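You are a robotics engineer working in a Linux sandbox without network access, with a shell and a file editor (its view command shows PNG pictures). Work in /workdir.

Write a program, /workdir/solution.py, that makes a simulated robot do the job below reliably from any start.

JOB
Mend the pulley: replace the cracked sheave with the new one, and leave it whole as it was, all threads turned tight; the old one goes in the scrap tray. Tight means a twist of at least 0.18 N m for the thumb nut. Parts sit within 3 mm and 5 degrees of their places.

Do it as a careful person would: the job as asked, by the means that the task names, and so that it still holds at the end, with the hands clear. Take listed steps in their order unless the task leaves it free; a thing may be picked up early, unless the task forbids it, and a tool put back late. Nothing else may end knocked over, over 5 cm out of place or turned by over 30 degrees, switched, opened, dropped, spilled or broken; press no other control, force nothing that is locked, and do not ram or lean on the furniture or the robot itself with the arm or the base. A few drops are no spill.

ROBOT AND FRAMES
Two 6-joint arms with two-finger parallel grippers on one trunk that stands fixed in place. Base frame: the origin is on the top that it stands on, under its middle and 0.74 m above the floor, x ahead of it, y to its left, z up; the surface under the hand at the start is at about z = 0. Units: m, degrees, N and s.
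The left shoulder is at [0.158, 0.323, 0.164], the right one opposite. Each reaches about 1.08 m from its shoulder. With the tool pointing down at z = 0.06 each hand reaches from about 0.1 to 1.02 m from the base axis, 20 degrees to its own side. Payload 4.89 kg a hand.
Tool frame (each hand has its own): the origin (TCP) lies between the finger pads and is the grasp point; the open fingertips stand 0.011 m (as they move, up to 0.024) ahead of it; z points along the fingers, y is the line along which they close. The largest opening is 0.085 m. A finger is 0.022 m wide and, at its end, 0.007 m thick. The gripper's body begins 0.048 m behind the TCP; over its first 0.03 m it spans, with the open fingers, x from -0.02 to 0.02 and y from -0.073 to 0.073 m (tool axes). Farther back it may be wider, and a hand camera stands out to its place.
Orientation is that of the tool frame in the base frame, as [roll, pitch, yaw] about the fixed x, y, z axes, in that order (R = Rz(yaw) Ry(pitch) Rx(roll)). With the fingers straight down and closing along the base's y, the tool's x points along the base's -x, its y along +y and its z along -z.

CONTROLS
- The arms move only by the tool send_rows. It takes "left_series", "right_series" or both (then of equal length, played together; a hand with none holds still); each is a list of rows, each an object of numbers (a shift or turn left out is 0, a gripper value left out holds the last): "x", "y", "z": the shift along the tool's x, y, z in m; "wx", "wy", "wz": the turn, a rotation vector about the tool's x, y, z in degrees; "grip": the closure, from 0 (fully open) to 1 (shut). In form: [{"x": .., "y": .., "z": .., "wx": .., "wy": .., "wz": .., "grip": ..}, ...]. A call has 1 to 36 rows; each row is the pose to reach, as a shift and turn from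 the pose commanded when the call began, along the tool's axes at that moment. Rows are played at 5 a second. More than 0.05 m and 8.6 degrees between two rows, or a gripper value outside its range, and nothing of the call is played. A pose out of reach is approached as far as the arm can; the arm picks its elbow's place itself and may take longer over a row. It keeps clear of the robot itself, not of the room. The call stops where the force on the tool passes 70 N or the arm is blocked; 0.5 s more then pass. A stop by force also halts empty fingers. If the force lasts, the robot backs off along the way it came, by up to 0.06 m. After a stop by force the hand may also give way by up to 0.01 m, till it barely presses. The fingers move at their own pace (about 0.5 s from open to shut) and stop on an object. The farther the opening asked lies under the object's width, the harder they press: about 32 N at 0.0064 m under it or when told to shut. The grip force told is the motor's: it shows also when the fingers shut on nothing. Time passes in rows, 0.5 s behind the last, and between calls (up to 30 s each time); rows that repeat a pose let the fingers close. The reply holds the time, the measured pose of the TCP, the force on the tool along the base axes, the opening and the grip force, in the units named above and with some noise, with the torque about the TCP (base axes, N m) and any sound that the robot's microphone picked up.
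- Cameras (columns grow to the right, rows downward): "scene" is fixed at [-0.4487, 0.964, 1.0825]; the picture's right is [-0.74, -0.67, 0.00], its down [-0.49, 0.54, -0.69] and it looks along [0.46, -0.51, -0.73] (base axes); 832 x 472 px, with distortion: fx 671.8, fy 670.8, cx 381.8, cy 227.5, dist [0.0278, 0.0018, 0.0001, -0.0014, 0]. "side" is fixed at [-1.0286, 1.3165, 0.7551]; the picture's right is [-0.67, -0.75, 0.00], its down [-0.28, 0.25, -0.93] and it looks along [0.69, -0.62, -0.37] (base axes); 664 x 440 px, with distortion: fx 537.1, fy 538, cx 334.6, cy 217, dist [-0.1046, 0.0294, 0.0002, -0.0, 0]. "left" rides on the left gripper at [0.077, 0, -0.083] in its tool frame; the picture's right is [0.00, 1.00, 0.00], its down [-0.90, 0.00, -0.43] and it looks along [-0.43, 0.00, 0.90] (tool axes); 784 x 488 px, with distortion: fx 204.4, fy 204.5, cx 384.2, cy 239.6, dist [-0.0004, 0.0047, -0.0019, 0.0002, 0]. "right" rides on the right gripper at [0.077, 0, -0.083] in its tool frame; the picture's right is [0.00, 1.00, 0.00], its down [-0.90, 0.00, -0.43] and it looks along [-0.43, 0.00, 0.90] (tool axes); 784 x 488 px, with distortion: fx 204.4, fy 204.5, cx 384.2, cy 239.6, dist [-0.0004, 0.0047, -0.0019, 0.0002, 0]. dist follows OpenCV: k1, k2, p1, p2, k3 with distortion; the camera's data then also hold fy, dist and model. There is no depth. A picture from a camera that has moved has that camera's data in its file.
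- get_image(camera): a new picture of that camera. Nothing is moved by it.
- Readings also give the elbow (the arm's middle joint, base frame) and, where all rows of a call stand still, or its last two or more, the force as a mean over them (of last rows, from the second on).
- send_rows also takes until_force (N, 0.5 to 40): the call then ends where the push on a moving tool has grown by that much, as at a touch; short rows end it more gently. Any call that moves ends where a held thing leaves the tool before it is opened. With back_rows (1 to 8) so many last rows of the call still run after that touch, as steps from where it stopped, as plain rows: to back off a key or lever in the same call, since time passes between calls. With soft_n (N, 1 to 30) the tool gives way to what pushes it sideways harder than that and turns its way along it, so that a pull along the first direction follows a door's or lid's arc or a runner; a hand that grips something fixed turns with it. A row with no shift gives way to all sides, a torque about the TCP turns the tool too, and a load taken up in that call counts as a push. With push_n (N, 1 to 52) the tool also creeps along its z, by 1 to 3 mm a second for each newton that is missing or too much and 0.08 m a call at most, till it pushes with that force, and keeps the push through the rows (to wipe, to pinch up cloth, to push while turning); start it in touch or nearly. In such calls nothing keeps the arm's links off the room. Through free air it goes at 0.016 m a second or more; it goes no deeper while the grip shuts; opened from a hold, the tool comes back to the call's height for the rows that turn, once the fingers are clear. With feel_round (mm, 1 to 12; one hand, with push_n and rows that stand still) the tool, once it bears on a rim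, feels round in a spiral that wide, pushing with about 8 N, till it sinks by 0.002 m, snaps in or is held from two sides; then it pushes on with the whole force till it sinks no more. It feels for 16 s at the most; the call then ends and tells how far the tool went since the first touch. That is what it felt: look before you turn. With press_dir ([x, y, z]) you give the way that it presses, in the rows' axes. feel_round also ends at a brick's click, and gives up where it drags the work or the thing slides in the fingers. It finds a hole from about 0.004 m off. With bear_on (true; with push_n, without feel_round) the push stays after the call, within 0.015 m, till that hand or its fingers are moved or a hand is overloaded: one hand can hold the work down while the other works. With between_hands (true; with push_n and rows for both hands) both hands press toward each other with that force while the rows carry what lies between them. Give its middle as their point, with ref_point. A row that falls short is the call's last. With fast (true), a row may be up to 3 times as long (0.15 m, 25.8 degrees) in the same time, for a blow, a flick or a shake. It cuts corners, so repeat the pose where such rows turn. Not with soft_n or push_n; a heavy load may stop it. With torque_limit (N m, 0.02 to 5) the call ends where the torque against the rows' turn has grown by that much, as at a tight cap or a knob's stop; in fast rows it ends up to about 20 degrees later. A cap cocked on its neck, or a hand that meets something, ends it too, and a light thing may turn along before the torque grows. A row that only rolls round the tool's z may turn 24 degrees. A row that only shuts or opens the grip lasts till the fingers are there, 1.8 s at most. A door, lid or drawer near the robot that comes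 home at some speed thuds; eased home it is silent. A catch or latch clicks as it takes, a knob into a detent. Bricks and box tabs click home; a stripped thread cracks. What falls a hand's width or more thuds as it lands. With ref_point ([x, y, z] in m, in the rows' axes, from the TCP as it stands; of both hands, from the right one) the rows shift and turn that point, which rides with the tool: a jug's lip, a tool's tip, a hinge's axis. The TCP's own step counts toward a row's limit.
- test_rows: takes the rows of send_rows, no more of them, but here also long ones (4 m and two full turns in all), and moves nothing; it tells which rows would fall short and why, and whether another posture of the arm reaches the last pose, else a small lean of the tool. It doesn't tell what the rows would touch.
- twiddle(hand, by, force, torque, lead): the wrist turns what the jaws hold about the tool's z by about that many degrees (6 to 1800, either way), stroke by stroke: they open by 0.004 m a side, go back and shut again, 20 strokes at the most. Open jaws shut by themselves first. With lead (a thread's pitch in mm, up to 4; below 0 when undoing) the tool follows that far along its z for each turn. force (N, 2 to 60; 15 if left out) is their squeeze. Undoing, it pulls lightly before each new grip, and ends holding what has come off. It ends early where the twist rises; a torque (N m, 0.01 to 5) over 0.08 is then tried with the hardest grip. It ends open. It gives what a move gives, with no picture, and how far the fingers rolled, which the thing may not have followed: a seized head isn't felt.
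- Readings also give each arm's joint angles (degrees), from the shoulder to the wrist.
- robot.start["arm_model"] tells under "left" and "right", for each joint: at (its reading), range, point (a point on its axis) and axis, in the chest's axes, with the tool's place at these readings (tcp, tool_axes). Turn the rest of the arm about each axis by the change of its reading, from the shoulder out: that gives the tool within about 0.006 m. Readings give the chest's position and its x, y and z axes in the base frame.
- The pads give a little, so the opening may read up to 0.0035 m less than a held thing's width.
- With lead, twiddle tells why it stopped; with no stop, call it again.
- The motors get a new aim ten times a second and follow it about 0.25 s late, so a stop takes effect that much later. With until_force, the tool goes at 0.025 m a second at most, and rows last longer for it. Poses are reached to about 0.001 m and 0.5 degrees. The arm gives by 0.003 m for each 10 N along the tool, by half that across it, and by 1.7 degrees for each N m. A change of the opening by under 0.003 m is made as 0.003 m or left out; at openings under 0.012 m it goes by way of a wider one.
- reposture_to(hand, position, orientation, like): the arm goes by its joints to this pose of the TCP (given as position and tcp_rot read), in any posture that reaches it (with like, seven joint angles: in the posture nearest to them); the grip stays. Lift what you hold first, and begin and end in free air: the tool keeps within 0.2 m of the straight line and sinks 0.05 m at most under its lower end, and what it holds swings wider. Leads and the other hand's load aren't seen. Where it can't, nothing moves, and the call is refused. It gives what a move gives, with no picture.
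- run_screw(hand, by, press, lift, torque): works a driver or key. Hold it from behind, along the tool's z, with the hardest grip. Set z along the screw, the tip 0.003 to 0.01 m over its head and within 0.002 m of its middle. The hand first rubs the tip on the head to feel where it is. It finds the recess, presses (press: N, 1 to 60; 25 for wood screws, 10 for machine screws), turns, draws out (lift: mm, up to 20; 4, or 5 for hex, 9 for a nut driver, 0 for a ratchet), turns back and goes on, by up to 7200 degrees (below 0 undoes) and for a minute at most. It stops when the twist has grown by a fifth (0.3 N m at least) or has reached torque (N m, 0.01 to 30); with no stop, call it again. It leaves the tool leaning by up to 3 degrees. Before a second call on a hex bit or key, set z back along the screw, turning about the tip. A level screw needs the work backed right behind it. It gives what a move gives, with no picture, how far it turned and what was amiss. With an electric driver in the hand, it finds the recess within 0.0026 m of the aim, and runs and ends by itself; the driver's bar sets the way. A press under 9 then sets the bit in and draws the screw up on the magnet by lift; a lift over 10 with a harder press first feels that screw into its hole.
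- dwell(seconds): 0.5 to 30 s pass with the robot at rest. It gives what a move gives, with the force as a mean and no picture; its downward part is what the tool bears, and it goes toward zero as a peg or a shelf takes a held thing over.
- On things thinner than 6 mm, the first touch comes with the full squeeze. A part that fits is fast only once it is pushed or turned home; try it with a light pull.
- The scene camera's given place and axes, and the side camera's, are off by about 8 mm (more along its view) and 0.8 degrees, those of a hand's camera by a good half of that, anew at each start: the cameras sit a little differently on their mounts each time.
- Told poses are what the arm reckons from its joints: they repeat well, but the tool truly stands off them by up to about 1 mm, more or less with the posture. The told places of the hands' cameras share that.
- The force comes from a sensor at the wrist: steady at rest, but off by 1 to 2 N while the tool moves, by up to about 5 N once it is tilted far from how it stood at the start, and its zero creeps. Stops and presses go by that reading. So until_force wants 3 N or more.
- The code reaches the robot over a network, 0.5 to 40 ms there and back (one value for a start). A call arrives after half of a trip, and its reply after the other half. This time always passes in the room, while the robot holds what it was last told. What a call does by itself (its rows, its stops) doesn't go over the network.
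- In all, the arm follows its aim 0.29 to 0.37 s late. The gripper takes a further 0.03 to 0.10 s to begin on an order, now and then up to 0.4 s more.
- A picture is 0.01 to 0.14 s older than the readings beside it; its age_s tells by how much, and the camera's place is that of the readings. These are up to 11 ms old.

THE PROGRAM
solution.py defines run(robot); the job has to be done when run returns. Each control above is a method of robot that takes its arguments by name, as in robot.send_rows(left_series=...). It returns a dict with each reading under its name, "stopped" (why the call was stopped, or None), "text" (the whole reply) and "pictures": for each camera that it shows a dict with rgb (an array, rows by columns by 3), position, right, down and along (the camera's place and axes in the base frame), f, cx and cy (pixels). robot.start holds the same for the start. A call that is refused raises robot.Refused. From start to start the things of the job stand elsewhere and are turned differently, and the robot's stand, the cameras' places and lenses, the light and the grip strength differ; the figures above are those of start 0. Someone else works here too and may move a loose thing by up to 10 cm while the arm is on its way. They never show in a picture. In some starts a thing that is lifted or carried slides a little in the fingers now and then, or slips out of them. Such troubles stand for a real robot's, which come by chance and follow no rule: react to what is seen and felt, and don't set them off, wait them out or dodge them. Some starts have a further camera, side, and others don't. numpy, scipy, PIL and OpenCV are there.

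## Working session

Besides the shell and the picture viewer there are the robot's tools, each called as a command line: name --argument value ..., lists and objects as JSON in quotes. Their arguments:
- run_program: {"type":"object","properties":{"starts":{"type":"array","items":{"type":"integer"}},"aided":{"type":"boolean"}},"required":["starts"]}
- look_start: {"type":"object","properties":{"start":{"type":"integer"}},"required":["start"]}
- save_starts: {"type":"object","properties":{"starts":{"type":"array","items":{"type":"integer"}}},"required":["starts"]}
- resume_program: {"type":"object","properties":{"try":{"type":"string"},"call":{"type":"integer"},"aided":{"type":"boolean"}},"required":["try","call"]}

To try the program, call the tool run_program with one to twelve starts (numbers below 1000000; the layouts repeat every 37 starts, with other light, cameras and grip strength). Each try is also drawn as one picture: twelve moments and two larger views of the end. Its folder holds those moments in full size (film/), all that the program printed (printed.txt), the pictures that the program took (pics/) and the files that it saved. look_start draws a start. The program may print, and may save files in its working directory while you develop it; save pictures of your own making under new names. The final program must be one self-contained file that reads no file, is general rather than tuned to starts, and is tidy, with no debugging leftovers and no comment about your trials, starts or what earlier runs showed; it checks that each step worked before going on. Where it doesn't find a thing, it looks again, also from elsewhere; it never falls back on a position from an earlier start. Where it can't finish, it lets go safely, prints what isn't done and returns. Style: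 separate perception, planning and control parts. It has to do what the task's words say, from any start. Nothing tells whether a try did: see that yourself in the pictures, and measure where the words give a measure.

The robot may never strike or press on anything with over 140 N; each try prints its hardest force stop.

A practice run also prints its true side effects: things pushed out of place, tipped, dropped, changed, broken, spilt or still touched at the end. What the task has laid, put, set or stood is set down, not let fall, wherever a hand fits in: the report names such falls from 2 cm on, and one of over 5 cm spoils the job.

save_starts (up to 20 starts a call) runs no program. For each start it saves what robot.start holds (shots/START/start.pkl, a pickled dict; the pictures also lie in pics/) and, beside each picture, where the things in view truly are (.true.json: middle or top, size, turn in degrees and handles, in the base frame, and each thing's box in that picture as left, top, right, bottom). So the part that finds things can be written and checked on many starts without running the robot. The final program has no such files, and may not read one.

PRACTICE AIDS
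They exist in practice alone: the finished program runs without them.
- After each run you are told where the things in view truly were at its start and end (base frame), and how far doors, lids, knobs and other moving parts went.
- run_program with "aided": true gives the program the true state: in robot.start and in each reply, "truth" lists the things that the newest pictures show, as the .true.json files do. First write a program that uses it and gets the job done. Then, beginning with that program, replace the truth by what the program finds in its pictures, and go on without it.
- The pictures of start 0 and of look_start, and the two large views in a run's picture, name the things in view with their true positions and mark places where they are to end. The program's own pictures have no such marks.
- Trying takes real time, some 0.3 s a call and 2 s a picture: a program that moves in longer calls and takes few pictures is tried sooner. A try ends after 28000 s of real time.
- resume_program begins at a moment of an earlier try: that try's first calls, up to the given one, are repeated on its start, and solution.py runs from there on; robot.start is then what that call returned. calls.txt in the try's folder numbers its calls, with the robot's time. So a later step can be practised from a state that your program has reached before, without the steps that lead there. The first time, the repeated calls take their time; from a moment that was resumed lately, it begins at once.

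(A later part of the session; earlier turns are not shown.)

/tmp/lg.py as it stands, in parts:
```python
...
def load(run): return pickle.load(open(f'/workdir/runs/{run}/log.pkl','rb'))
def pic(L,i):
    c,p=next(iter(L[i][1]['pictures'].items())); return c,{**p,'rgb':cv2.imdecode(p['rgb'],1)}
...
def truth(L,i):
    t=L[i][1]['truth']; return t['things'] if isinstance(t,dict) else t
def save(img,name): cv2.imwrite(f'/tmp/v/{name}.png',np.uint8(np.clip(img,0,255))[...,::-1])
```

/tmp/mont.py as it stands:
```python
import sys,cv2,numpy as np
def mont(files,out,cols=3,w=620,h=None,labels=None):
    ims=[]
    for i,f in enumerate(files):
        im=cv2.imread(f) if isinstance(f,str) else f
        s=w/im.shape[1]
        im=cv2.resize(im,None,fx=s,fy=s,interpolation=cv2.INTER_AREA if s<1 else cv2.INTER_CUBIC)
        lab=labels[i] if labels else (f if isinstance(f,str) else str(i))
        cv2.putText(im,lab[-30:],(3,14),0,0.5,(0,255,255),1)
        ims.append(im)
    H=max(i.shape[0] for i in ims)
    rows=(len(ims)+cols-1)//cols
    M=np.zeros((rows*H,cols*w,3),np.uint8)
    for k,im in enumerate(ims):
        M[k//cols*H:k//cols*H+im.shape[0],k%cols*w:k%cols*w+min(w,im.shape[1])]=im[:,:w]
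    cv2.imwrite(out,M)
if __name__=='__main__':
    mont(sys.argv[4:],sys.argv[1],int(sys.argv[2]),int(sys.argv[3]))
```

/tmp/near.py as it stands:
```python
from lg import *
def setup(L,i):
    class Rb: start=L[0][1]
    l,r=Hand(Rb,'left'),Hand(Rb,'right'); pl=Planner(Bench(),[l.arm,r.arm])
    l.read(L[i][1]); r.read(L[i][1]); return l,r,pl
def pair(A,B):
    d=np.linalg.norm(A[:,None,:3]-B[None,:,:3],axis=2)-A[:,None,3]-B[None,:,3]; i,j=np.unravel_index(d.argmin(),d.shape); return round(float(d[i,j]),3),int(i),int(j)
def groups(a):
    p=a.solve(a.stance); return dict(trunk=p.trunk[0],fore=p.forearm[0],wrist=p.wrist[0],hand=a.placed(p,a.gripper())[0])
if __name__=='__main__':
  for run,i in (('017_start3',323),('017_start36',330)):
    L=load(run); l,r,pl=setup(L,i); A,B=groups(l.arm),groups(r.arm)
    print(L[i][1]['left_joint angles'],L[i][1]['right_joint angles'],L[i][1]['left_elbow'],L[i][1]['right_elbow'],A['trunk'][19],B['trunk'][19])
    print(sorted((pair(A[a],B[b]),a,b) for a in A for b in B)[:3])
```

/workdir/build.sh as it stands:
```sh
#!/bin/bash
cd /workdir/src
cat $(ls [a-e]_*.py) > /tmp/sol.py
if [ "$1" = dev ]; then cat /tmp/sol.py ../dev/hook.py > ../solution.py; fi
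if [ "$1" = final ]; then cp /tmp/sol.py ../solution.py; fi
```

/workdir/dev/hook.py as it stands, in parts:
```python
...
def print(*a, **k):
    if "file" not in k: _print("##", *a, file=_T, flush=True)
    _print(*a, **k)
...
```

```bash
cd /workdir && sed -n 331,640p src/e_task.py
```

```text
    def park(self, hand):
        part, pose = hand.arm.load, self.planner.parking(hand.arm)
        if pose is None:
            raise Trouble(f"there is no room for the {part.name}")
        self.hover(hand, pose @ inverse(hand.arm.grip), 0.045)
        self.set_down(hand, pose, wide_for(part))

    def scrap(self):
        hand = self.right
        part, opening = hand.arm.load, hand.arm.load.width + 0.008
        self.find_tray()
        pose = self.planner.tray_place(hand.arm, opening)
        if pose is None:
            raise Trouble("the scrap tray is out of reach")
        self.hover(hand, pose @ inverse(hand.arm.grip), 0.045)
        self.set_down(hand, pose, opening)
        part.place = "tray"

    def seat_for(self, part):
        """The pose that the held part is to have in the pulley, or None if the hand can't get there."""
        planner, arm = self.planner, self.right.arm
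        seat = shifted(self.bench.pulley @ part.seat, THREAD * (part.shape == "nut") * UP)
        rise, yaws = planner.rise_for(seat, True), planner.seat_yaws(part)
        if part.is_plate:
            fits = planner.workable(arm, [seat @ inverse(arm.grip)], arm.gripper(wide_for(part)), rise, ["pulley"])
            return seat if fits[0] else None
        costs = 0.003 * np.abs(wrap(yaws, 180))
        return planner.turned_for(arm, seat, yaws, rise, ["pulley"], wide_for(part), costs)

    def line_up(self, part):
        """See the held part and the pulley in one picture; gives the part's pose in the pulley."""
        hand, arm, bench = self.right, self.right.arm, self.bench
        confirmed = False
        for _ in range(4):
            before, seat = bench.pulley, self.seat_for(part)
            if seat is None:
                self.park(hand)
                self.make_room()
                raise Mishap(f"the {part.name} couldn't be brought over the pulley")
            over = shifted(seat @ inverse(arm.grip), self.planner.rise_for(seat, True) * UP)
            self.hover(hand, over if part.shape == "nut" else self.planner.side_view(arm, over), 0.0)
            view = hand.look()
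            held = self.eyes.in_hand(view, part, arm.grip)
            if not self.see_pulley(view, also=[held]) and not confirmed:
                self.find_pulley()
                confirmed = apart(before, bench.pulley) < 0.004
            elif apart(before, bench.pulley) < 0.012 and angle_between(before, bench.pulley) < 12:
                if held.support > 0.45:
                    arm.grip = inverse(view.tool) @ held.pose
                return bench.pulley @ inverse(before) @ seat
        raise Mishap("the pulley isn't where it was seen")

    def push_down(self, hand, tool):
        """Lower a held part toward a tool pose, pushing past the pins' chamfers; gives the height left."""
        for force, beyond in ((10.0, 0.0015), (16.0, 0.004), (16.0, 0.004)):
            way = hand.aim[2, 3] - tool[2, 3] + beyond
            ends = min(0.008, way), min(0.005, max(way - 0.008, 0))
            if way > 0.0005:
                hand.lower(ladder((ends[0], 0.0015), (way - sum(ends), 0.004), (ends[1], 0.0015)), force)
            if hand.pose[2, 3] - tool[2, 3] < 0.0022:
                break
        return hand.pose[2, 3] - tool[2, 3]

    def fit_in(self):
        """Lower the held part over the pins, feeling round for them if it stands on their tops."""
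        hand, arm = self.right, self.right.arm
        part = arm.load
        seat = self.line_up(part)
        pins = self.bench.pulley[2, 3] + (STUD_TOP if part.is_plate or part.shape == "nut" else AXLE_TOP)
        entry = pins - seat[2, 3] + 0.003
        self.hover(hand, seat @ inverse(arm.grip), self.planner.rise_for(seat, True))
        step = 0.0012 if part.is_plate else 0.0018
        for x, y in ((0, 0), (1, 0), (-1, 0), (0, 1), (0, -1)):
            tool = seat @ frame((step * x, step * y, 0)) @ inverse(arm.grip)
            hand.slide(shifted(tool, entry * UP), 0.01)
            height = self.push_down(hand, tool)
            if height < min(0.0045, (pins - seat[2, 3]) / 2):
                part.place, part.raised = "pulley", THREAD * (part.shape == "nut")
                part.pose = flat(*seat[:3, 3], yaw_of(self.bench.pulley))
                hand.open_to(wide_for(part))
                hand.rise(self.planner.rise_for(seat, True))
                return
            hand.rise(tool[2, 3] + entry - hand.aim[2, 3], 0.006)
        raise Mishap(f"the {part.name} didn't go over the pins")

    # ---- Moving the pulley -----------------------------------------------------------

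    def top_plate(self):
        plates = [part for part in self.bench.at("pulley") if part.is_plate]
        return max(plates, key=lambda part: part.seat[2, 3], default=Part("base plate", "shell", 0, 0))

    def slide_pulley(self, goal):
        """Shift the pulley by its top plate, held just clear of the mat."""
        bench, hand, plate = self.bench, self.right, self.top_plate()
        grip = self.planner.pulley_grip(plate, bench.pulley, goal)
        if grip is None:
            return False
        before, held = bench.pulley, plate.seat @ inverse(grip)
        self.hover(self.use(hand), before @ held, self.planner.rise_for(before @ plate.seat, True), wide_for(plate))
        if not self.see_pulley(hand.look()) or apart(before, bench.pulley) > 0.012:
            self.find_pulley()
            raise Mishap("the pulley isn't where it was seen")
        self.come_down(hand, plate, bench.pulley @ held)
        self.grasp(hand, plate)
        lift = max(bench.pulley[2, 3], goal[2, 3]) + 0.003
        try:
            hand.rise(lift - bench.pulley[2, 3])
            hand.slide(at_height(goal, lift) @ held, 0.005, until_force=15.0)
        finally:
            there = hand.pose @ inverse(held)
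            bench.pulley = flat(*there[:2, 3], goal[2, 3], yaw_of(there))
            hand.lower(ladder((lift - goal[2, 3] + 0.001, 0.001)), 7.0)
        hand.open_to(wide_for(plate))
        hand.rise(self.planner.rise_for(bench.pulley @ plate.seat, True))
        self.find_pulley()
        return True

    def make_room(self):
        """Shift the pulley if it stands where the hands can't work on it; True if it was shifted."""
        if self.planner.suits(self.bench.pulley):
            return False
        self.use(self.right)
        goal = self.planner.work_place(self.top_plate())
        if goal is None or not self.slide_pulley(goal):
            raise Trouble("there is no room to work on the pulley")
        return True

    # ---- The nuts --------------------------------------------------------------------

    def unscrew(self, nut):
        """With the fingers round a nut, turn it off its stud; ends holding it."""
        hand = self.right
        low, high = self.planner.roll_range(nut.pose)
        if high - low < 40:
            raise Mishap(f"there is no room to turn the {nut.name}")
        for _ in range(80):
            hand.roll_to(high)
            self.grasp(hand, nut)
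            due = (THREAD - nut.raised) / NUT_PITCH * 360 + 300
            turned = -hand.roll_to(max(low, high - due), NUT_PITCH)
            nut.raised = min(THREAD, nut.raised + turned / 360 * NUT_PITCH)
            if turned > due - 20 and not hand.is_anchored():
                return
            hand.open_to(nut.width + 0.01)
        raise Trouble(f"the {nut.name} doesn't come off")

    def run_down(self, nut):
        """Turn a nut that lies on its stud down to just short of its seat."""
        hand, grip = self.reach_for(nut)
        low, high = self.planner.roll_range(nut.pose)
        if high - low < 40:
            raise Mishap(f"there is no room to turn the {nut.name}")
        self.come_down(hand, nut, nut.pose @ inverse(grip))
        while (due := nut.raised / NUT_PITCH * 360) > 10:
            hand.roll_to(low)
            self.grasp(hand, nut)
            if due > 300:
                stroke = min(high - low, due - 280)
                turned = hand.roll_to(low + stroke, NUT_PITCH)
            else:
                stroke = min(high - low, due)
                turned = hand.roll_to(low + stroke, NUT_PITCH, 9.0, torque_limit=0.05)
            nut.raised = 0.0 if turned < stroke - 10 else max(0.0, nut.raised - turned / 360 * NUT_PITCH)
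            hand.open_to(nut.width + 0.01)
        if self.feel_height(nut) > 0.6 * THREAD:
            nut.raised = THREAD
            raise Mishap(f"the {nut.name} hasn't taken the thread")
        hand.rise(0.015)

    def feel_height(self, nut):
        """From where the fingers stand round a nut, feel with their tips how far it is over its seat."""
        hand, opening = self.right, 0.013
        level = self.bench.ground(self.bench.pulley[:2, 3]) + nut.seat[2, 3] + NUT_TOP + finger_tip(opening)
        hand.rise(level + THREAD + 0.004 - hand.aim[2, 3])
        hand.open_to(opening)
        hand.lower(ladder((THREAD + 0.007, 0.0013)), 4.0)
        return hand.pose[2, 3] - level

    def wind(self, hand, nut):
        """With both hands on the nuts, turn one of them tight; gives the twist reached."""
        centre, middle = carry(self.bench.pulley @ nut.seat, (0, 0, PLATE_TOP)), hand.aim
        peak, strained = 0.0, 0
        for _ in range(14):
            hand.open_to(nut.width + 0.012)
            hand.slide(swung(middle, centre, SWEEP / 2))
            hand.wait()
            zero, turned = hand.twist_about(centre), 0.0
            self.grasp(hand, nut)
            felt = [0.0]
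            while turned < SWEEP - 1 and min(felt[-2:]) < TIGHT - 0.04:
                step = min(SWEEP - turned, 11.0 if max(peak, felt[-1]) < 0.08 else 4.0)
                hand.swing(centre, -step)
                turned += step
                felt.append(hand.twist_about(centre) - zero)
            peak = max(peak, *map(min, felt, felt[1:]))
            strained += peak > 0.12
            if peak >= TIGHT - 0.04 or strained >= 3:
                break
        hand.open_to(nut.width + 0.012)
        hand.slide(middle)
        return peak

    def tighten_both(self):
        self.find_pulley()
        self.make_room()
        pulley, holds = self.bench.pulley, self.planner.two_hands(self.bench.pulley)
        if holds is None:
            raise Trouble("both hands can't reach the nuts")
        team = [(hand, *hold) for hand, hold in zip(self.hands, holds)]
        self.use(self.left)
        for hand, nut, grip in team:
            self.hover(hand, pulley @ nut.seat @ inverse(grip), 0.035, wide_for(nut))
        if self.see_pulley(self.right.look()) and (apart(pulley, self.bench.pulley) > 0.005
                                                   or angle_between(pulley, self.bench.pulley) > 5):
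            raise Mishap("the pulley isn't where it was seen")
        team.reverse()
        for hand, nut, grip in team:
            self.come_down(hand, nut, pulley @ nut.seat @ inverse(grip))
            self.grasp(hand, nut)
        for hand, nut, _ in team:
            twist_felt = self.wind(hand, nut)
            if twist_felt < TIGHT_ENOUGH:
                raise Mishap(f"the {nut.name} took a twist of only {twist_felt:.2f} N m")
            print(f"The {nut.name} is tight: {twist_felt:.2f} N m.")
            if hand is team[0][0]:
                self.grasp(hand, nut)
        for hand, nut, _ in team:
            hand.open_to(wide_for(nut))
        for hand, _, _ in team:
            hand.rise(0.035)

    # ---- The steps -------------------------------------------------------------------

    def is_cracked(self, sheave):
        """Look at the uppermost sheave in the pulley, and note if it is the one to be changed."""
        bench = self.bench
        if sheave.shape == "sheave":
            view = self.view_of(self.use(self.right), carry(bench.pulley @ sheave.seat, SHEAVE_TOP * UP), CLOSE, ["pulley"])
            if view is not None and self.see_pulley(view) and self.eyes.is_discoloured(view, sheave):
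                bench.layers[0].shape, sheave.shape, bench.spare.seat = "sheave", "cracked sheave", sheave.seat
        return sheave.shape == "cracked sheave"

    def take_apart(self):
        bench = self.bench
        self.retry(self.make_room)
        for part in (*bench.nuts, *bench.layers[::-1]):
            if "sheave" in part.shape and self.retry(self.is_cracked, part):
                break
            self.bring(part, "loose")

    def scrap_old_sheave(self):
        self.bring(next(part for part in self.bench.layers if part.shape == "cracked sheave"), "tray")

    def put_together(self):
        bench = self.bench
        for part in bench.layers:
            self.bring(bench.spare if part.shape == "cracked sheave" else part, "pulley")
        for nut in bench.nuts:
            self.bring(nut, "pulley")
            self.retry(self.run_down, nut)

    def tighten(self):
        self.retry(self.tighten_both)

    def tidy_up(self):
        bench = self.bench
        bodies = self.retry(self.find_pulley)
        amiss = [part.name for part in bench.at("pulley") if bodies[part].seen > 15 and bodies[part].support < 0.3]
        for _ in range(2):
            if apart(bench.pulley, self.home) > 0.02 or angle_between(bench.pulley, self.home) > 12:
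                self.retry(self.slide_pulley, self.home)
        if amiss:
            raise Trouble(f"not seen in place: {', '.join(amiss)}")

    def leave(self):
        """Set down what is still held, and take both hands out of the way."""
        self.back_off()
        for hand in self.hands:
            if hand.arm.load is not None:
                self.retry(self.park, hand)
        self.retry(self.use, self.right)
        self.retry(self.rest, self.right)


def run(robot):
    job = Job(robot)
    steps = job.steps()
    try:
        while steps:
            steps[0][1]()
            steps.pop(0)
        print("The pulley is mended.")
    except Trouble as trouble:
        print(f"Stopped: {trouble}. Not done: {'; '.join(name for name, _ in steps)}.")
    try:
        job.leave()
    except Trouble as trouble:
        print(f"The hands couldn't be taken clear: {trouble}.")
```

```bash
cd /workdir && ls runs | tail -15; cat dev/hook.py; cat /tmp/lg.py; cat /tmp/tr.sh; ls runs/020_start51 runs/020_start51/pics | head -80
```

```text
018_start32
018_start36
019_start10
020_start13
020_start25
020_start30
020_start41
020_start44
020_start45
020_start46
020_start48
020_start49
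020_start51
020_start53
020_start55


# ---- dev tracing (not in the final file) ----
import pickle, sys, traceback, inspect, time
_T = open("trace.txt", "w"); _LOG = []; _TRUTH = [[]]; _N = [0]
np.set_printoptions(precision=4, suppress=True, linewidth=220)
def _tr(*a): print(*a, file=_T, flush=True)
def _where():
    names = [f.function for f in inspect.stack(0) if f.function not in ("_where", "_call", "call", "send", "play", "retry", "_w", "run", "_run", "<module>", "advance", "bring", "<genexpr>")]
    return "<".join(names[:4])
class _Robot:
    def __init__(s, r): s.r, s.start, s.Refused = r, r.start, r.Refused; _LOG.append(("start", r.start))
    def __getattr__(s, name):
        def call(**k):
            rep = getattr(s.r, name)(**k); _N[0] += 1
            keep = dict(rep)
            if rep.get("pictures"):
                keep["pictures"] = {c: {**p, "rgb": cv2.imencode(".png", np.asarray(p["rgb"]))[1]} for c, p in rep["pictures"].items()}
            _LOG.append((name, keep))
            if "truth" in rep and name == "get_image":
                t = rep["truth"]; _TRUTH[0] = t["things"] if isinstance(t, dict) else t
            if name == "send_rows":
                h = "left" if "left_series" in k else "right"
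                snd = [l for l in rep["text"].split("\n") if "sound" in l or "hear" in l or "short" in l]
                _tr(_N[0], h[0], _where(), len(k[h + "_series"]), "t%.0f" % rep["time_s"], rep[h + "_position"], "q7", rep[h + "_joint angles"][6], "F", rep.get(h + "_mean force", rep[h + "_contact_force"]), "Tz", rep[h + "_ft_torque"][2], "op", rep[h + "_opening"], "STOP " + rep["stopped"][:90] if rep["stopped"] else "", snd or "")
            else: _tr(_N[0], "PIC", k.get("camera"), _where())
            return rep
        return call
_TN = {"shell": "pulley shell", "cheek": "outer cheek", "nut": "thumb nut"}
def _err(b):
    p = b.pose @ frame((0.0205, 0, 0)) if b.shape == "shell" else b.pose
    c = [t for t in _TRUTH[0] if t["name"] == _TN.get(b.shape, b.shape)]
    s = "%s %.2f/%d" % (b.shape[:5], b.support, b.seen)
    if not c: return s
    t = min(c, key=lambda t: np.linalg.norm(np.array(t["centre"]) - p[:3, 3]))
    e = (p[:3, 3] - (t["centre"][0], t["centre"][1], t["foot_top_z"][0] if b.shape != "shell" else t["centre"][2] - .0345)) * 1000
    return s + " e(%.1f %.1f %.1f" % tuple(e) + (" %.1f" % wrap(yaw_of(p) - t["yaw"] - 180) if b.shape in PLATES else "") + (" tilt%d" % t["tilt"] if t["tilt"] else "") + ")"
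def _wrap(name):
    f = getattr(Perception, name)
    def _w(self, *a, **k):
        r = f(self, *a, **k)
        if name in ("pulley", "part"): _tr("   ", name, r and [np.round([*b.pose[:3, 3], yaw_of(b.pose)], 4) for b in r[0].values()][0], r and "; ".join(_err(b) for b in r[0].values()))
        elif name == "in_hand": _tr("    in_hand", _err(r), np.round(r.offset * [1e3, 1e3, 1e3, 57.3, 57.3, 57.3], 1))
        elif name == "calibrate": _tr("    calibrate", r, np.round(a[0][0][0].mount.offset * [1e3, 1e3, 1e3, 57.3, 57.3, 57.3], 2))
        elif name == "sightings": _tr("    sightings", a[1].name, [tuple(round(float(x), 3) for x in s) for s in r[:3]])
        elif name == "room": _tr("    room", r, *[np.round([*p[:2, 3], yaw_of(p)], 3) for p in (self.bench.mat, self.bench.leaflet) if p is not None])
        elif name == "tray": _tr("    tray", r, r and np.round([*self.bench.tray[:2, 3], yaw_of(self.bench.tray)], 3))
        return r
    setattr(Perception, name, _w)
for _n in ("pulley", "part", "in_hand", "calibrate", "sightings", "room", "tray"): _wrap(_n)
_print, _run = print, run
def print(*a, **k):
    if "file" not in k: _print("##", *a, file=_T, flush=True)
    _print(*a, **k)
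def run(robot):
    try: _run(_Robot(robot))
    except Exception: _print(traceback.format_exc()[-900:]); _tr(traceback.format_exc())
    finally: pickle.dump(_LOG, open("log.pkl", "wb"))
import pickle,sys,cv2,numpy as np
sys.path.insert(0,'/tmp')
from sol import *
np.set_printoptions(precision=4,suppress=True,linewidth=200)
def load(run): return pickle.load(open(f'/workdir/runs/{run}/log.pkl','rb'))
def pic(L,i):
    c,p=next(iter(L[i][1]['pictures'].items())); return c,{**p,'rgb':cv2.imdecode(p['rgb'],1)}
def view(L,i,mount=(0,)*6):
    c,p=pic(L,i); r=L[i][1]
    if c in('scene','side'): return View(p)
    m=Body("camera", CAMERA_MOUNT, (0.004, 0.004, 0.004, 0.5, 0.5, 0.5)); m.offset=np.array(mount)/[1e3,1e3,1e3,57.3,57.3,57.3]
    j=i
    while c+'_position' not in L[j][1]: j-=1
    r=L[j][1]
    return View(p,frame(r[c+'_position'],Rotation.from_euler('xyz',r[c+'_tcp_rot'],degrees=True).as_matrix()),m,r[c+'_opening'])
def truth(L,i):
    t=L[i][1]['truth']; return t['things'] if isinstance(t,dict) else t
def save(img,name): cv2.imwrite(f'/tmp/v/{name}.png',np.uint8(np.clip(img,0,255))[...,::-1])
#!/bin/bash
# tr.sh run from to
awk -v a=$2 -v b=$3 '{ if ($1 ~ /^[0-9]+$/) n=$1; if (n>=a && n<=b) print }' /workdir/runs/$1/trace.txt | sed -E 's/STOP stopped in row ([0-9]+) \([a-z ]+\): the force on the tool changed.*/STOP\1f/; s/<(put_together|take_apart|_run_code|_run_module_as_main)//g; s/, /,/g' | cut -c1-${4:-150}
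runs/020_start51:
calls.txt
film
film.png
log.pkl
pics
printed.txt
solution.py
trace.txt

runs/020_start51/pics:
000_left.json
000_left.png
000_right.json
000_right.png
000_scene.json
000_scene.png
000_side.json
000_side.png
008_right.json
008_right.png
009_scene.json
009_scene.png
010_side.json
010_side.png
012_right.json
012_right.png
015_right.json
015_right.png
017_right.json
017_right.png
020_right.json
020_right.png
022_right.json
022_right.png
024_right.json
024_right.png
027_right.json
027_right.png
043_right.json
043_right.png
099_right.json
099_right.png
152_right.json
152_right.png
160_right.json
160_right.png
162_right.json
162_right.png
164_right.json
164_right.png
166_right.json
166_right.png
168_right.json
168_right.png
174_left.json
174_left.png
177_left.json
177_left.png
181_left.json
181_left.png
186_left.json
186_left.png
```

```bash
cd /workdir && cat /tmp/mock.py; cat /tmp/allmock.sh; cat /tmp/ed.py; cat /tmp/park.py
```

```text
import os; os.environ['OPENBLAS_NUM_THREADS']='1'
from ds import *
import time,traceback,io,contextlib
LAY=pickle.load(open('/tmp/lay.pkl','rb'))
class Refused(Exception): pass
class Mock:
    Refused=Refused
    def __init__(s,i):
        s.start,_=shot(i); s.pose={h:toolpose(s.start,h) for h in('left','right')}; s.op={'left':.085,'right':.085}; s.calls=0; s.rows=0; s.pics=0; s.width=0
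    def send_rows(s,left_series=None,right_series=None,**k):
        h='left' if left_series else 'right'; rows=left_series or right_series
        assert 1<=len(rows)<=36,len(rows)
        prev=np.eye(4); s.calls+=1; s.rows+=len(rows); stopped=None
        for r in rows:
            d=twist(np.array([r['x'],r['y'],r['z'],*np.radians([r['wx'],r['wy'],r['wz']])]))
            only=abs(r['wx'])+abs(r['wy'])+abs(r['x'])+abs(r['y'])<1e-9
            assert np.linalg.norm(d[:3,3]-prev[:3,3])<=0.05 and angle_between(prev,d)<=(24 if only else 8.6),(r,angle_between(prev,d)); prev=d
            if 'grip' in r: s.op[h]=0.085*(1-r['grip']) or s.width
        s.pose[h]=s.pose[h]@prev
        if k.get('until_force')==4.0 : 
            stopped='force'; s.pose[h]=shifted(s.pose[h],0.002*UP)
        return {'stopped':stopped,h+'_position':s.pose[h][:3,3],h+'_tcp_rot':Rotation.from_matrix(s.pose[h][:3,:3]).as_euler('xyz',degrees=True),h+'_contact_force':[0,0,0],h+'_ft_torque':[0,0,0],h+'_opening':s.op[h]}
class V:
    def __init__(s,h): s.tool=h.pose; s.mount=h.mount
def run_mock(i,tweak=None,verbose=False):
    lay=dict(LAY[i]); 
    if tweak: tweak(lay)
    R=Mock(i); log=[]
    tray=lay['tray'] or (0.117,-0.19,0)
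    def look(h): R.pics+=1; return V(h)
    sol.Hand.look=look; sol.Job.fixed_views=lambda s:[]
    def shut(h,part): R.width=part.width; h.send(np.zeros((1,6)),0.0); return True
    sol.Hand.shut_on=shut
    sol.Hand.is_anchored=lambda h: False
    cnt=itertools.count()
    sol.Hand.twist_about=lambda h,c: 0.03*next(cnt)
    def room(s,v):
        s.bench.mat=flat(tray[0],tray[1]+0.29,0,0); s.bench.walls=(tray[0]+.43,tray[1]-.40); lf=lay['leaflet']; s.bench.leaflet=flat(lf[0],lf[1],0,lf[2])@frame((-0.097,0,0)); return True
    def pulley(s,v,c,span,play=None,also=()):
        p=s.bench.pulley if s.bench.pulley is not None else flat(*lay['pulley'][:2],0.003,lay['pulley'][2])
        b=s.stack(p); s.note_pulley(b)
        for x in b.values(): x.support=1
        return b,[]
    def ftray(s,v,c,span): s.bench.tray=flat(tray[0],tray[1],0,90); return True
    def part(s,v,p,c,span,play=None):
        if p.pose is None: p.pose=flat(*lay['spare'],0,90)
        return {p:None},[]
    P=sol.Perception; P.room=room; P.pulley=pulley; P.tray=ftray; P.part=part; P.calibrate=lambda s,f:True
    P.sightings=lambda s,v,p,c,span:[Sighting(.9,*lay['spare'],90)]
    P.is_discoloured=lambda *a:False
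    P.in_hand=lambda s,v,p,g: Body(p.shape,g,FIXED)
    job=Job(R)
    for name in('park','slide_pulley'):
        def wrapf(f,name=name):
            def g(*a):
                if name=='park':
                    p=a[0].arm.load; tilt=np.degrees(np.arccos(-a[0].arm.grip[2,2]-1e-12)); r=f(*a); log.append(f"{a[0].name[0]}:{p.name[:3]}{'(%.0f)'%tilt if tilt>1 else ''} {apart(p.pose,job.bench.pulley)*100:.0f}")
                else:
                    b=job.bench.pulley; r=f(*a); log.append('SLIDE %s %.0f %s'%(np.round(a[0][:2,3]-b[:2,3],3),yaw_of(inverse(b)@a[0]),r))
                return r
            return g
        setattr(job,name,wrapf(getattr(job,name)))
    t=time.process_time(); out=io.StringIO()
    try:
        with contextlib.redirect_stdout(out):
            for n,st in job.steps(): st()
            job.leave()
        res='ok'
    except Trouble as e:
        res='FAIL '+n+': '+str(e)
        if verbose: traceback.print_exc()
    print(i,res,'calls',R.calls,'rows',R.rows,'pics',R.pics,'cpu %.0f'%(time.process_time()-t),'|',', '.join(log),[l for l in out.getvalue().split('\n') if 'Mis' in l][:2] or '',flush=True)
    return job
if __name__=='__main__':
    for i in (map(int,sys.argv[1:]) if len(sys.argv)>1 else range(37)): run_mock(i,verbose=len(sys.argv)==2)
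cd /tmp; (timeout 560 python3 mock.py $(seq 0 2 36) > m0.txt 2>&1 &  timeout 560 python3 mock.py $(seq 1 2 35) > m1.txt 2>&1; wait); sort -n m0.txt m1.txt | cut -c1-230 | sed 's/calls //; s/rows //; s/pics //'
def sub(p,*pairs):
    p='/workdir/src/'+{'a':'a_base','b':'b_vision','c':'c_plan','d':'d_control','e':'e_task'}[p]+'.py'
    s=open(p).read()
    for a,b in pairs:
        assert s.count(a)==1,(s.count(a),a)
        s=s.replace(a,b)
    open(p,'w').write(s)
def between(p,start,end,new):
    p='/workdir/src/'+{'a':'a_base','b':'b_vision','c':'c_plan','d':'d_control','e':'e_task'}[p]+'.py'
    s=open(p).read(); assert s.count(start)==1,(s.count(start),start)
    i=s.index(start); j=len(s) if end is None else s.index(end,i+1)
    open(p,'w').write(s[:i]+new+s[j:])
from near import *
import time
L=load('018_start30'); l,r,pl=setup(L,170); b=pl.bench
b.mat=flat(.11,.136,0); b.leaflet=flat(.285,.116,0,4); b.tray=flat(.12,-.135,0,90); b.walls=(.54,-.555); b.pulley=flat(.148,.149,.003,103.6)
def put(p,*a): p.place,p.pose='loose',flat(*a)
put(b.spare,.048,.168,.003); put(b.nuts[0],.06,.239,.003); put(b.nuts[1],.192,.252,.003); put(b.layers[3],.277,-.167,0,180); put(b.layers[2],.407,-.18,0)
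m=b.layers[1]; m.place='hand'; r.arm.load=m; r.arm.grip=inverse(r.pose)@flat(.148,.149,.093,103.6)
t=time.time(); p=pl.parking(r.arm); print(p if p is None else (p[:3,3],yaw_of(p)),time.time()-t)
img=np.zeros((700,900,3),np.uint8)
px=lambda x,y:(int(450-y*800),int(600-x*800))
for x,y,rad,top in np.vstack([pl.fixed_posts,b.posts()]): cv2.circle(img,px(x,y),int(rad*800),(90,90,90),-1)
spots=np.array(list(itertools.product(np.arange(-0.1,0.6,0.012),np.arange(-0.5,0.5,0.012))))
for k,yaw in enumerate((103.6,180,0,270)):
    poses=[flat(x,y,0,yaw)@inverse(r.arm.grip) for x,y in spots]
    ok=pl.workable(r.arm,poses,r.arm.gripper(wide_for(m)),0.045,())
    for x,y in spots[ok]: cv2.circle(img,tuple(np.add(px(x,y),((k%2)*4,(k//2)*4))),1,[(255,0,0),(0,255,0),(80,80,255),(255,255,0)][k],-1)
cv2.polylines(img,[np.int32([px(*carry(b.mat,p)[:2]) for p in oblong(MAT_HALF,0)])],True,(255,255,255))
cv2.polylines(img,[np.int32([px(*carry(b.leaflet,p)[:2]) for p in LEAFLET_FACE])],True,(255,255,255))
save(img,'park')
```

```bash
cd /workdir && grep -n "##" runs/020_start51/trace.txt | head; tail -45 runs/020_start51/trace.txt | cut -c1-200; ls runs/020_start51/pics | tail -24 | grep png | tr '\n' ' '
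```

```text
148:## Mishap: the outer cheek slipped from the fingers.
186:## Stopped: the outer cheek can't be found. Not done: take the pulley apart; put the cracked sheave in the scrap tray; put the pulley together with the new sheave; turn the thumb nuts tight; leave the pulley in its place and check it.
124 r lower<come_down<take<take_apart 11 t251 [0.2552, 0.0135, 0.0725] q7 -25.3 F [-0.2, 0.1, 0.5] Tz 0.02 op 0.0744  
125 r shut_on<grasp<take<take_apart 1 t252 [0.2552, 0.0135, 0.0726] q7 -25.3 F [-0.04, 0.09, 0.53] Tz 0.02 op 0.0559  
126 r go<slide<rise<take 6 t254 [0.2548, 0.0135, 0.114] q7 -25.3 F [0.1, -0.1, -0.4] Tz 0.01 op 0.0559  
127 r go<travel<hover<park 4 t256 [0.2252, 0.1183, 0.1061] q7 -25.3 F [0.0, -0.3, 0.1] Tz 0.01 op 0.0 STOP stopped in row 4 (right hand): the held thing left the tool; the commanded pose is now the 
## Mishap: the outer cheek slipped from the fingers.
128 r go<travel<view_of<inspect 1 t257 [0.2251, 0.1455, 0.0921] q7 -29.5 F [0.3, -0.5, 0.1] Tz 0.0 op 0.0847  
129 PIC right look<view_of<inspect<find_part
    sightings outer cheek [(0.741, 0.229, 0.112, 84.335), (0.552, 0.243, 0.064, 154.335), (0.441, 0.215, 0.128, 49.335)]
    part None None
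130 r go<travel<view_of<overviews 5 t259 [0.2254, 0.0896, 0.2822] q7 -32.6 F [-0.4, 0.0, 0.1] Tz 0.02 op 0.0847  
131 PIC right look<view_of<overviews<find_part
    sightings outer cheek [(0.816, 0.229, 0.114, 84.335), (0.504, 0.241, 0.066, 149.335), (0.466, 0.211, 0.124, 49.335)]
132 r go<travel<view_of<inspect 5 t261 [0.2296, 0.1417, 0.0923] q7 -30.1 F [0.0, -0.3, 0.4] Tz 0.01 op 0.0847  
133 PIC right look<view_of<inspect<find_part
    sightings outer cheek [(0.748, 0.231, 0.114, 84.335), (0.546, 0.241, 0.064, 154.335), (0.436, 0.211, 0.126, 44.335)]
    part None None
134 r go<travel<view_of<overviews 6 t264 [0.2426, 0.0719, 0.282] q7 -20.2 F [-0.2, 0.2, 0.0] Tz 0.0 op 0.0847  
135 PIC right look<view_of<overviews<find_part
    sightings outer cheek [(0.886, 0.228, 0.114, 84.335), (0.495, 0.242, 0.066, 149.335), (0.45, 0.23, 0.134, 84.335)]
136 r go<travel<view_of<overviews 18 t268 [0.2362, -0.1756, 0.2818] q7 87.5 F [0.1, 0.1, 0.2] Tz 0.02 op 0.0847  
137 PIC right look<view_of<overviews<find_part
    sightings outer cheek [(0.454, 0.27, -0.232, 4.335), (0.387, 0.268, -0.154, -0.665), (0.38, 0.238, -0.202, 89.335)]
138 r go<travel<rest<use 12 t271 [0.3598, -0.2203, 0.3401] q7 0.1 F [-0.5, -0.2, -0.4] Tz 0.0 op 0.0847  
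139 l go<travel<view_of<overviews 14 t276 [0.2967, 0.4935, 0.3225] q7 9.0 F [0.1, 0.2, 0.0] Tz 0.01 op 0.0851  
140 l go<travel<view_of<overviews 3 t277 [0.2593, 0.4008, 0.3399] q7 8.6 F [0.4, 0.0, 0.1] Tz 0.02 op 0.0851  
141 l go<travel<view_of<overviews 2 t278 [0.26, 0.3998, 0.282] q7 8.9 F [0.3, 0.3, 0.1] Tz -0.01 op 0.0851  
142 PIC left look<view_of<overviews<find_part
    sightings outer cheek [(0.35, 0.466, 0.214, 69.335)]
143 l go<travel<view_of<overviews 7 t280 [0.2601, 0.2247, 0.2606] q7 9.2 F [0.3, 0.2, -0.2] Tz 0.0 op 0.0851  
144 l go<travel<view_of<overviews 16 t284 [0.0742, 0.2448, 0.2812] q7 -84.8 F [0.6, 0.1, 0.2] Tz 0.0 op 0.0851  
145 PIC left look<view_of<overviews<find_part
    sightings outer cheek [(0.565, 0.232, 0.066, 144.335), (0.534, 0.216, 0.114, 74.335), (0.431, 0.242, 0.048, 149.335)]
146 l go<travel<view_of<overviews 19 t290 [-0.0738, 0.219, 0.3717] q7 -166.5 F [0.0, 0.4, -0.1] Tz 0.0 op 0.0851  
147 l go<travel<view_of<overviews 6 t292 [-0.1068, 0.3927, 0.2816] q7 -166.3 F [0.0, -0.2, 0.1] Tz 0.0 op 0.0851  
148 PIC left look<view_of<overviews<find_part
    sightings outer cheek []
149 l go<travel<view_of<overviews 9 t297 [0.0014, 0.1151, 0.265] q7 -166.6 F [-0.1, -0.4, -0.1] Tz 0.01 op 0.0851  
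150 l go<travel<view_of<overviews 13 t300 [0.2851, 0.3305, 0.1684] q7 -161.5 F [-0.1, -0.1, 0.0] Tz 0.01 op 0.0851  
151 l go<travel<view_of<overviews 6 t302 [0.2982, 0.5218, 0.1585] q7 -161.7 F [0.3, -0.2, 0.0] Tz 0.01 op 0.0851  
152 l go<travel<view_of<overviews 9 t304 [0.0898, 0.6598, 0.2816] q7 -161.6 F [0.5, 0.1, 0.0] Tz 0.0 op 0.0851  
153 PIC left look<view_of<overviews<find_part
    sightings outer cheek []
## Stopped: the outer cheek can't be found. Not done: take the pulley apart; put the cracked sheave in the scrap tray; put the pulley together with the new sheave; turn the thumb nuts tight; leave the
154 l go<travel<rest<use 12 t308 [0.0223, 0.748, 0.3111] q7 -78.3 F [0.4, 0.1, 0.4] Tz -0.01 op 0.0851  
155 l go<travel<rest<use 11 t310 [-0.0406, 0.83, 0.3403] q7 0.1 F [0.7, -0.2, 0.0] Tz 0.0 op 0.0851  
043_right.png 099_right.png 152_right.png 160_right.png 162_right.png 164_right.png 166_right.png 168_right.png 174_left.png 177_left.png 181_left.png 186_left.png 
```

```bash
cd /tmp && cat > /tmp/a1.py <<'E'
from lg import *
L=load('020_start51')
for i in (129,131):
    for t in truth(L,i):
        if t['name'] in('outer cheek','thumb nut','pulley shell'): print(i,{k:t[k] for k in t if k not in('box',)})
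a=pic(L,129)[1]['rgb']; b=pic(L,131)[1]['rgb']
save(np.hstack([cv2.resize(a[100:400,230:530],None,fx=2.5,fy=2.5,interpolation=cv2.INTER_CUBIC),cv2.resize(b[100:300,280:480],(750,750),interpolation=cv2.INTER_CUBIC)]),'a')
E
cd /workdir && ./build.sh && cd /tmp && python3 a1.py
```

```text
129 {'name': 'pulley shell', 'centre': [0.261, 0.034, 0.037], 'size': [0.169, 0.056, 0.069], 'yaw': -105.0, 'tilt': 0, 'foot_top_z': [0.002, 0.071]}
129 {'name': 'outer cheek', 'centre': [0.228, 0.114, 0.025], 'size': [0.128, 0.056, 0.009], 'yaw': -97.0, 'tilt': 22, 'foot_top_z': [-0.001, 0.05]}
129 {'name': 'thumb nut', 'centre': [0.193, 0.085, 0.01], 'size': [0.026, 0.026, 0.013], 'yaw': -93.0, 'tilt': 0, 'foot_top_z': [0.003, 0.016]}
129 {'name': 'thumb nut', 'centre': [0.181, 0.025, 0.01], 'size': [0.026, 0.026, 0.013], 'yaw': -86.0, 'tilt': 0, 'foot_top_z': [0.003, 0.016]}
131 {'name': 'pulley shell', 'centre': [0.261, 0.034, 0.037], 'size': [0.169, 0.056, 0.069], 'yaw': -105.0, 'tilt': 0, 'foot_top_z': [0.002, 0.071]}
131 {'name': 'outer cheek', 'centre': [0.228, 0.114, 0.025], 'size': [0.128, 0.056, 0.009], 'yaw': -97.0, 'tilt': 22, 'foot_top_z': [-0.001, 0.05]}
131 {'name': 'thumb nut', 'centre': [0.193, 0.085, 0.01], 'size': [0.026, 0.026, 0.013], 'yaw': -93.0, 'tilt': 0, 'foot_top_z': [0.003, 0.016]}
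131 {'name': 'thumb nut', 'centre': [0.181, 0.025, 0.01], 'size': [0.026, 0.026, 0.013], 'yaw': -86.0, 'tilt': 0, 'foot_top_z': [0.003, 0.016]}
```

View /tmp/v/a.png

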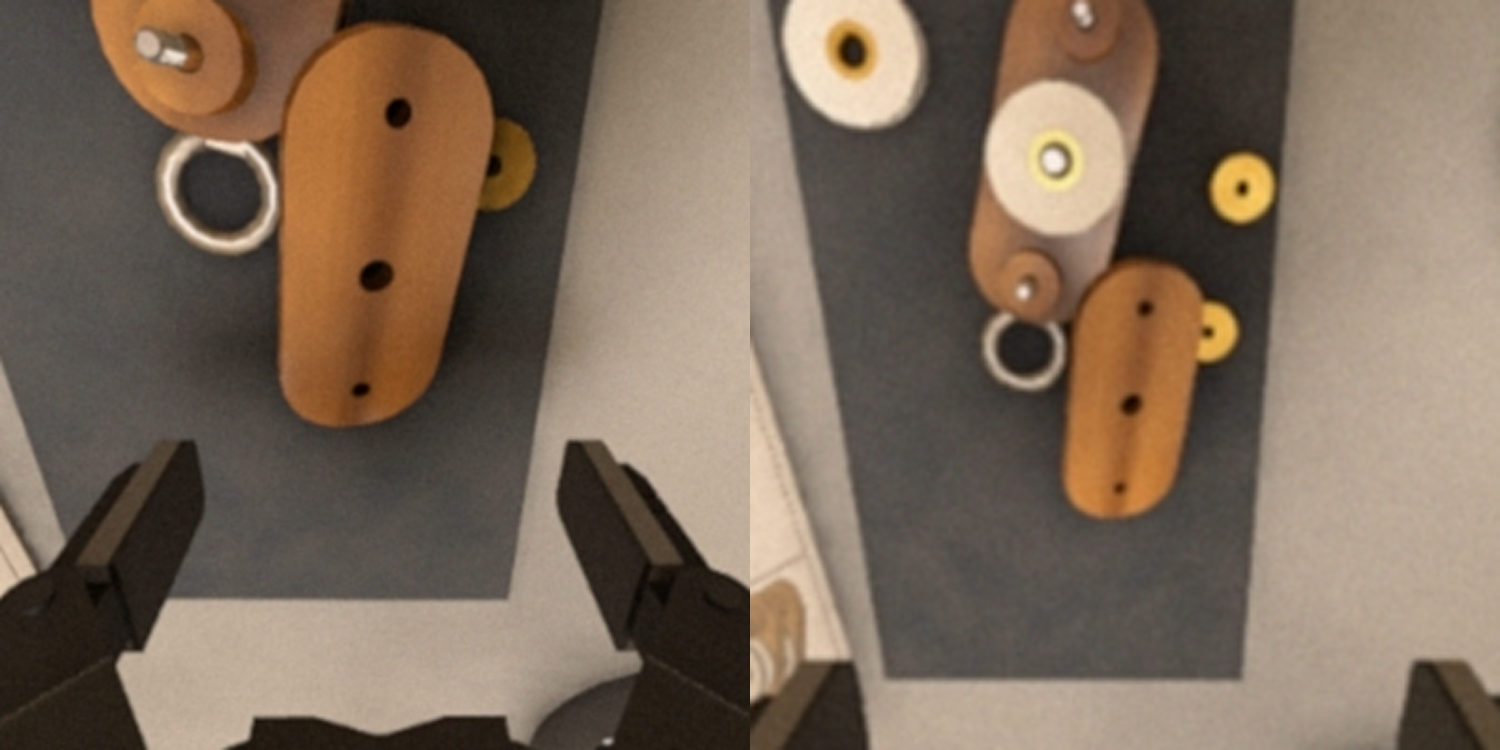

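```bash
cd /workdir && for f in $(grep -l "slipped" runs/*/trace.txt); do echo == $f; grep -B4 -A5 "slipped" $f | sed -E 's/F \[.*Tz [-0-9.]+//' | cut -c1-170; done
```

```text
== runs/017_start17/trace.txt
132 r go<slide<come_down<take 1 t251 [0.2868, 0.1636, 0.114] q7 -70.9  op 0.0745  
133 r lower<come_down<take<take_apart 11 t254 [0.2869, 0.1637, 0.0732] q7 -70.9  op 0.0745  
134 r shut_on<grasp<take<take_apart 1 t255 [0.2868, 0.1638, 0.0732] q7 -70.9  op 0.056  
135 r go<slide<rise<take 6 t257 [0.2868, 0.1636, 0.1144] q7 -70.9  op 0.0135 STOP stopped in row 6 (right hand): the held thing left the tool; the commanded pose is now t
## Mishap: the outer cheek slipped from the fingers.
136 r go<travel<view_of<fell_home 2 t258 [0.2682, 0.1836, 0.1405] q7 -76.1  op 0.0853  
137 PIC right look<view_of<fell_home<find_part
    pulley [  0.287    0.1637   0.0032 126.6585] shell 0.50/20 e(0.7 -0.9 0.7 -0.3); crack 0.00/0; middl 0.00/0 e(-0.1 -0.3 0.2 -0.3); sheav 0.00/0 e(58.9 66.7 33.2); che
138 r go<travel<hover<reach_for 2 t259 [0.2864, 0.1636, 0.1143] q7 -70.0  op 0.0745  
139 PIC right look<see_part<reach_for<take
== runs/018_start22/trace.txt
167 r go<slide<come_down<take 1 t302 [0.1444, 0.0233, 0.1141] q7 -15.6  op 0.0739  
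168 r lower<come_down<take<take_apart 17 t306 [0.1445, 0.0234, 0.0488] q7 -15.6  op 0.0739  
169 r shut_on<grasp<take<take_apart 1 t308 [0.1445, 0.0233, 0.0487] q7 -15.6  op 0.056  
170 r go<slide<rise<take 9 t310 [0.1443, 0.0232, 0.1126] q7 -15.5  op 0.0 STOP stopped in row 9 (right hand): the held thing left the tool; the commanded pose is now the 
## Mishap: the middle plate slipped from the fingers.
171 r go<travel<view_of<fell_home 1 t311 [0.1514, 0.0492, 0.1313] q7 -12.4  op 0.0848  
172 PIC right look<view_of<fell_home<find_part
    pulley [ 0.1444  0.0232  0.0037 77.0513] shell 0.79/28 e(1.0 -0.8 1.2 0.1); crack 0.00/0; middl 0.98/171 e(0.4 0.4 0.7 0.1)
173 r go<travel<hover<reach_for 1 t313 [0.1444, 0.0232, 0.1142] q7 -15.3  op 0.0739  
174 PIC right look<see_part<reach_for<take
== runs/020_start46/trace.txt
159 r go<slide<come_down<take 1 t311 [0.3836, 0.4083, 0.0679] q7 -59.8  op 0.0703  
160 r lower<come_down<take<put_together 12 t314 [0.3837, 0.4081, 0.021] q7 -59.8  op 0.0703  
161 r shut_on<grasp<take<put_together 1 t316 [0.3837, 0.4082, 0.0212] q7 -59.8  op 0.0504  
162 r go<slide<rise<take 6 t317 [0.3833, 0.4081, 0.0537] q7 -59.8  op 0.0 STOP stopped in row 5 (right hand): the held thing left the tool; the commanded pose is now the 
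## Mishap: the new sheave slipped from the fingers.
163 r open_to<back_off<put_together<_run_code 1 t318 [0.3833, 0.4081, 0.0537] q7 -59.8  op 0.012  
164 r come_up<back_off<put_together<_run_code 1 t319 [0.3833, 0.408, 0.0637] q7 -59.8  op 0.012  
165 r go<travel<view_of<inspect 7 t321 [0.3572, 0.4157, 0.0945] q7 -103.5  op 0.0853  
166 PIC right look<view_of<inspect<find_part
    sightings new sheave [(0.931, 0.387, 0.408, 89.8)]
== runs/020_start51/trace.txt
124 r lower<come_down<take<take_apart 11 t251 [0.2552, 0.0135, 0.0725] q7 -25.3  op 0.0744  
125 r shut_on<grasp<take<take_apart 1 t252 [0.2552, 0.0135, 0.0726] q7 -25.3  op 0.0559  
126 r go<slide<rise<take 6 t254 [0.2548, 0.0135, 0.114] q7 -25.3  op 0.0559  
127 r go<travel<hover<park 4 t256 [0.2252, 0.1183, 0.1061] q7 -25.3  op 0.0 STOP stopped in row 4 (right hand): the held thing left the tool; the commanded pose is now th
## Mishap: the outer cheek slipped from the fingers.
128 r go<travel<view_of<inspect 1 t257 [0.2251, 0.1455, 0.0921] q7 -29.5  op 0.0847  
129 PIC right look<view_of<inspect<find_part
    sightings outer cheek [(0.741, 0.229, 0.112, 84.335), (0.552, 0.243, 0.064, 154.335), (0.441, 0.215, 0.128, 49.335)]
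    part None None
130 r go<travel<view_of<overviews 5 t259 [0.2254, 0.0896, 0.2822] q7 -32.6  op 0.0847  
```

```bash
cd /workdir && grep -n "PIC" runs/020_start46/trace.txt | tail -4; tail -22 runs/020_start46/trace.txt | sed -E 's/F \[.*Tz [-0-9.]+//' | cut -c1-170; cat /tmp/near.py | head -30; cat /tmp/ds.py | head -30
```

```text
192:166 PIC right look<view_of<inspect<find_part
196:168 PIC right look<see_part<reach_for<take
204:174 PIC right look<line_up<fit_in<put_together
216:184 PIC right look<see_part<reach_for<take
171 r shut_on<grasp<take<put_together 1 t328 [0.3858, 0.409, 0.0217] q7 -99.9  op 0.0517  
172 r go<slide<rise<take 6 t330 [0.386, 0.4092, 0.0663] q7 -99.9  op 0.0517  
173 r go<travel<hover<line_up 9 t333 [0.3669, 0.214, 0.1144] q7 -48.5  op 0.0517  
174 PIC right look<line_up<fit_in<put_together
    in_hand sheav 0.66/169 e(0.5 0.3 -0.1) [ 0.7 -0.1  0.6  0.1 -3.1 -0. ]
    pulley [  0.2961   0.1598   0.0013 101.7107] shell 0.81/155 e(-0.1 -0.1 -1.2 -0.3)
175 r go<travel<hover<fit_in 3 t334 [0.2971, 0.1594, 0.114] q7 -46.8  op 0.0512  
176 r go<slide<fit_in<put_together 4 t336 [0.2961, 0.16, 0.0827] q7 -46.7  op 0.0512  
177 r lower<push_down<fit_in<put_together 20 t341 [0.2967, 0.1601, 0.0349] q7 -46.7  op 0.0512 STOP stopped in row 20 (right hand): the force on the tool changed by as mu
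178 r lower<push_down<fit_in<put_together 5 t342 [0.297, 0.16, 0.0341] q7 -46.5  op 0.0512  
179 r lower<push_down<fit_in<put_together 2 t343 [0.2971, 0.1601, 0.0334] q7 -46.4  op 0.0512  
180 r open_to<fit_in<put_together<_run_code 1 t345 [0.2971, 0.16, 0.0335] q7 -46.4  op 0.0699  
181 r go<slide<rise<fit_in 6 t347 [0.2975, 0.1605, 0.1082] q7 -46.6  op 0.0699  
182 r go<travel<hover<reach_for 2 t348 [0.2518, 0.1158, 0.105] q7 -45.3  op 0.0739  
183 r go<travel<hover<reach_for 4 t349 [0.1569, 0.0228, 0.0657] q7 -41.8  op 0.0739  
184 PIC right look<see_part<reach_for<take
    sightings middle plate [(0.77, 0.096, -0.018, 102.049), (0.474, 0.1, -0.038, 102.049), (0.436, 0.092, 0.002, 102.049)]
    part [  0.092   -0.0188  -0.0029 102.6337] middl 0.69/183 e(-1.0 0.2 -2.9 -0.4)
## Stopped: the middle plate is out of reach. Not done: put the pulley together with the new sheave; turn the thumb nuts tight; leave the pulley in its place and check it
185 r open_to<back_off<leave<_run_code 1 t351 [0.157, 0.0229, 0.0658] q7 -41.8  op 0.0848  
186 r go<travel<rest<leave 10 t353 [0.2833, -0.1135, 0.1538] q7 0.2  op 0.0848  
187 r go<travel<rest<leave 6 t355 [0.3599, -0.2194, 0.3403] q7 -0.1  op 0.0848  
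from lg import *
def setup(L,i):
    class Rb: start=L[0][1]
    l,r=Hand(Rb,'left'),Hand(Rb,'right'); pl=Planner(Bench(),[l.arm,r.arm])
    l.read(L[i][1]); r.read(L[i][1]); return l,r,pl
def pair(A,B):
    d=np.linalg.norm(A[:,None,:3]-B[None,:,:3],axis=2)-A[:,None,3]-B[None,:,3]; i,j=np.unravel_index(d.argmin(),d.shape); return round(float(d[i,j]),3),int(i),int(j)
def groups(a):
    p=a.solve(a.stance); return dict(trunk=p.trunk[0],fore=p.forearm[0],wrist=p.wrist[0],hand=a.placed(p,a.gripper())[0])
if __name__=='__main__':
  for run,i in (('017_start3',323),('017_start36',330)):
    L=load(run); l,r,pl=setup(L,i); A,B=groups(l.arm),groups(r.arm)
    print(L[i][1]['left_joint angles'],L[i][1]['right_joint angles'],L[i][1]['left_elbow'],L[i][1]['right_elbow'],A['trunk'][19],B['trunk'][19])
    print(sorted((pair(A[a],B[b]),a,b) for a in A for b in B)[:3])
import pickle,cv2,numpy as np,sys
sys.path.insert(0,'/tmp')
from mont import mont
def load(run):
    return pickle.load(open(f'/workdir/runs/{run}/log.pkl','rb'))
def P(L,i): return list(L[i][1]['pictures'].values())[0]
def bgr(p): return np.ascontiguousarray(np.asarray(p['rgb'])[:,:,::-1])
import importlib.util
sys.path.insert(0,'/tmp')
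import sol
from sol import *
np.set_printoptions(precision=3,suppress=True,linewidth=200)
def things(rep):
    t=rep.get('truth',[])
    return t['things'] if isinstance(t,dict) else t
def reading(L,i):
    while 'right_position' not in L[i][1]: i-=1
    return L[i][1]
def toolpose(r,h='right'): return frame(r[h+'_position'],Rotation.from_euler('xyz',r[h+'_tcp_rot'],degrees=True).as_matrix())
def mkview(L,i,mount,src='tcp'):
    p=P(L,i); h=list(L[i][1]['pictures'])[0]; r=reading(L,i)
    v=View(p,toolpose(r,h),mount,r[h+'_opening'])
    if src=='cam': v.tool=v.told@inverse(CAMERA_MOUNT)
    return v
def draw(view,matches,S=4,box=None,mask=True):
    im=np.clip(view.image[:,:,::-1],0,255).astype(np.uint8).copy()
    if mask:
        e=cv2.morphologyEx(view.clear,cv2.MORPH_GRADIENT,np.ones((2,2),np.uint8))>0; im[e]=(255,128,0)
    ms=[m for m in matches if m.view is view and len(m.points)]
    if box is None:
```

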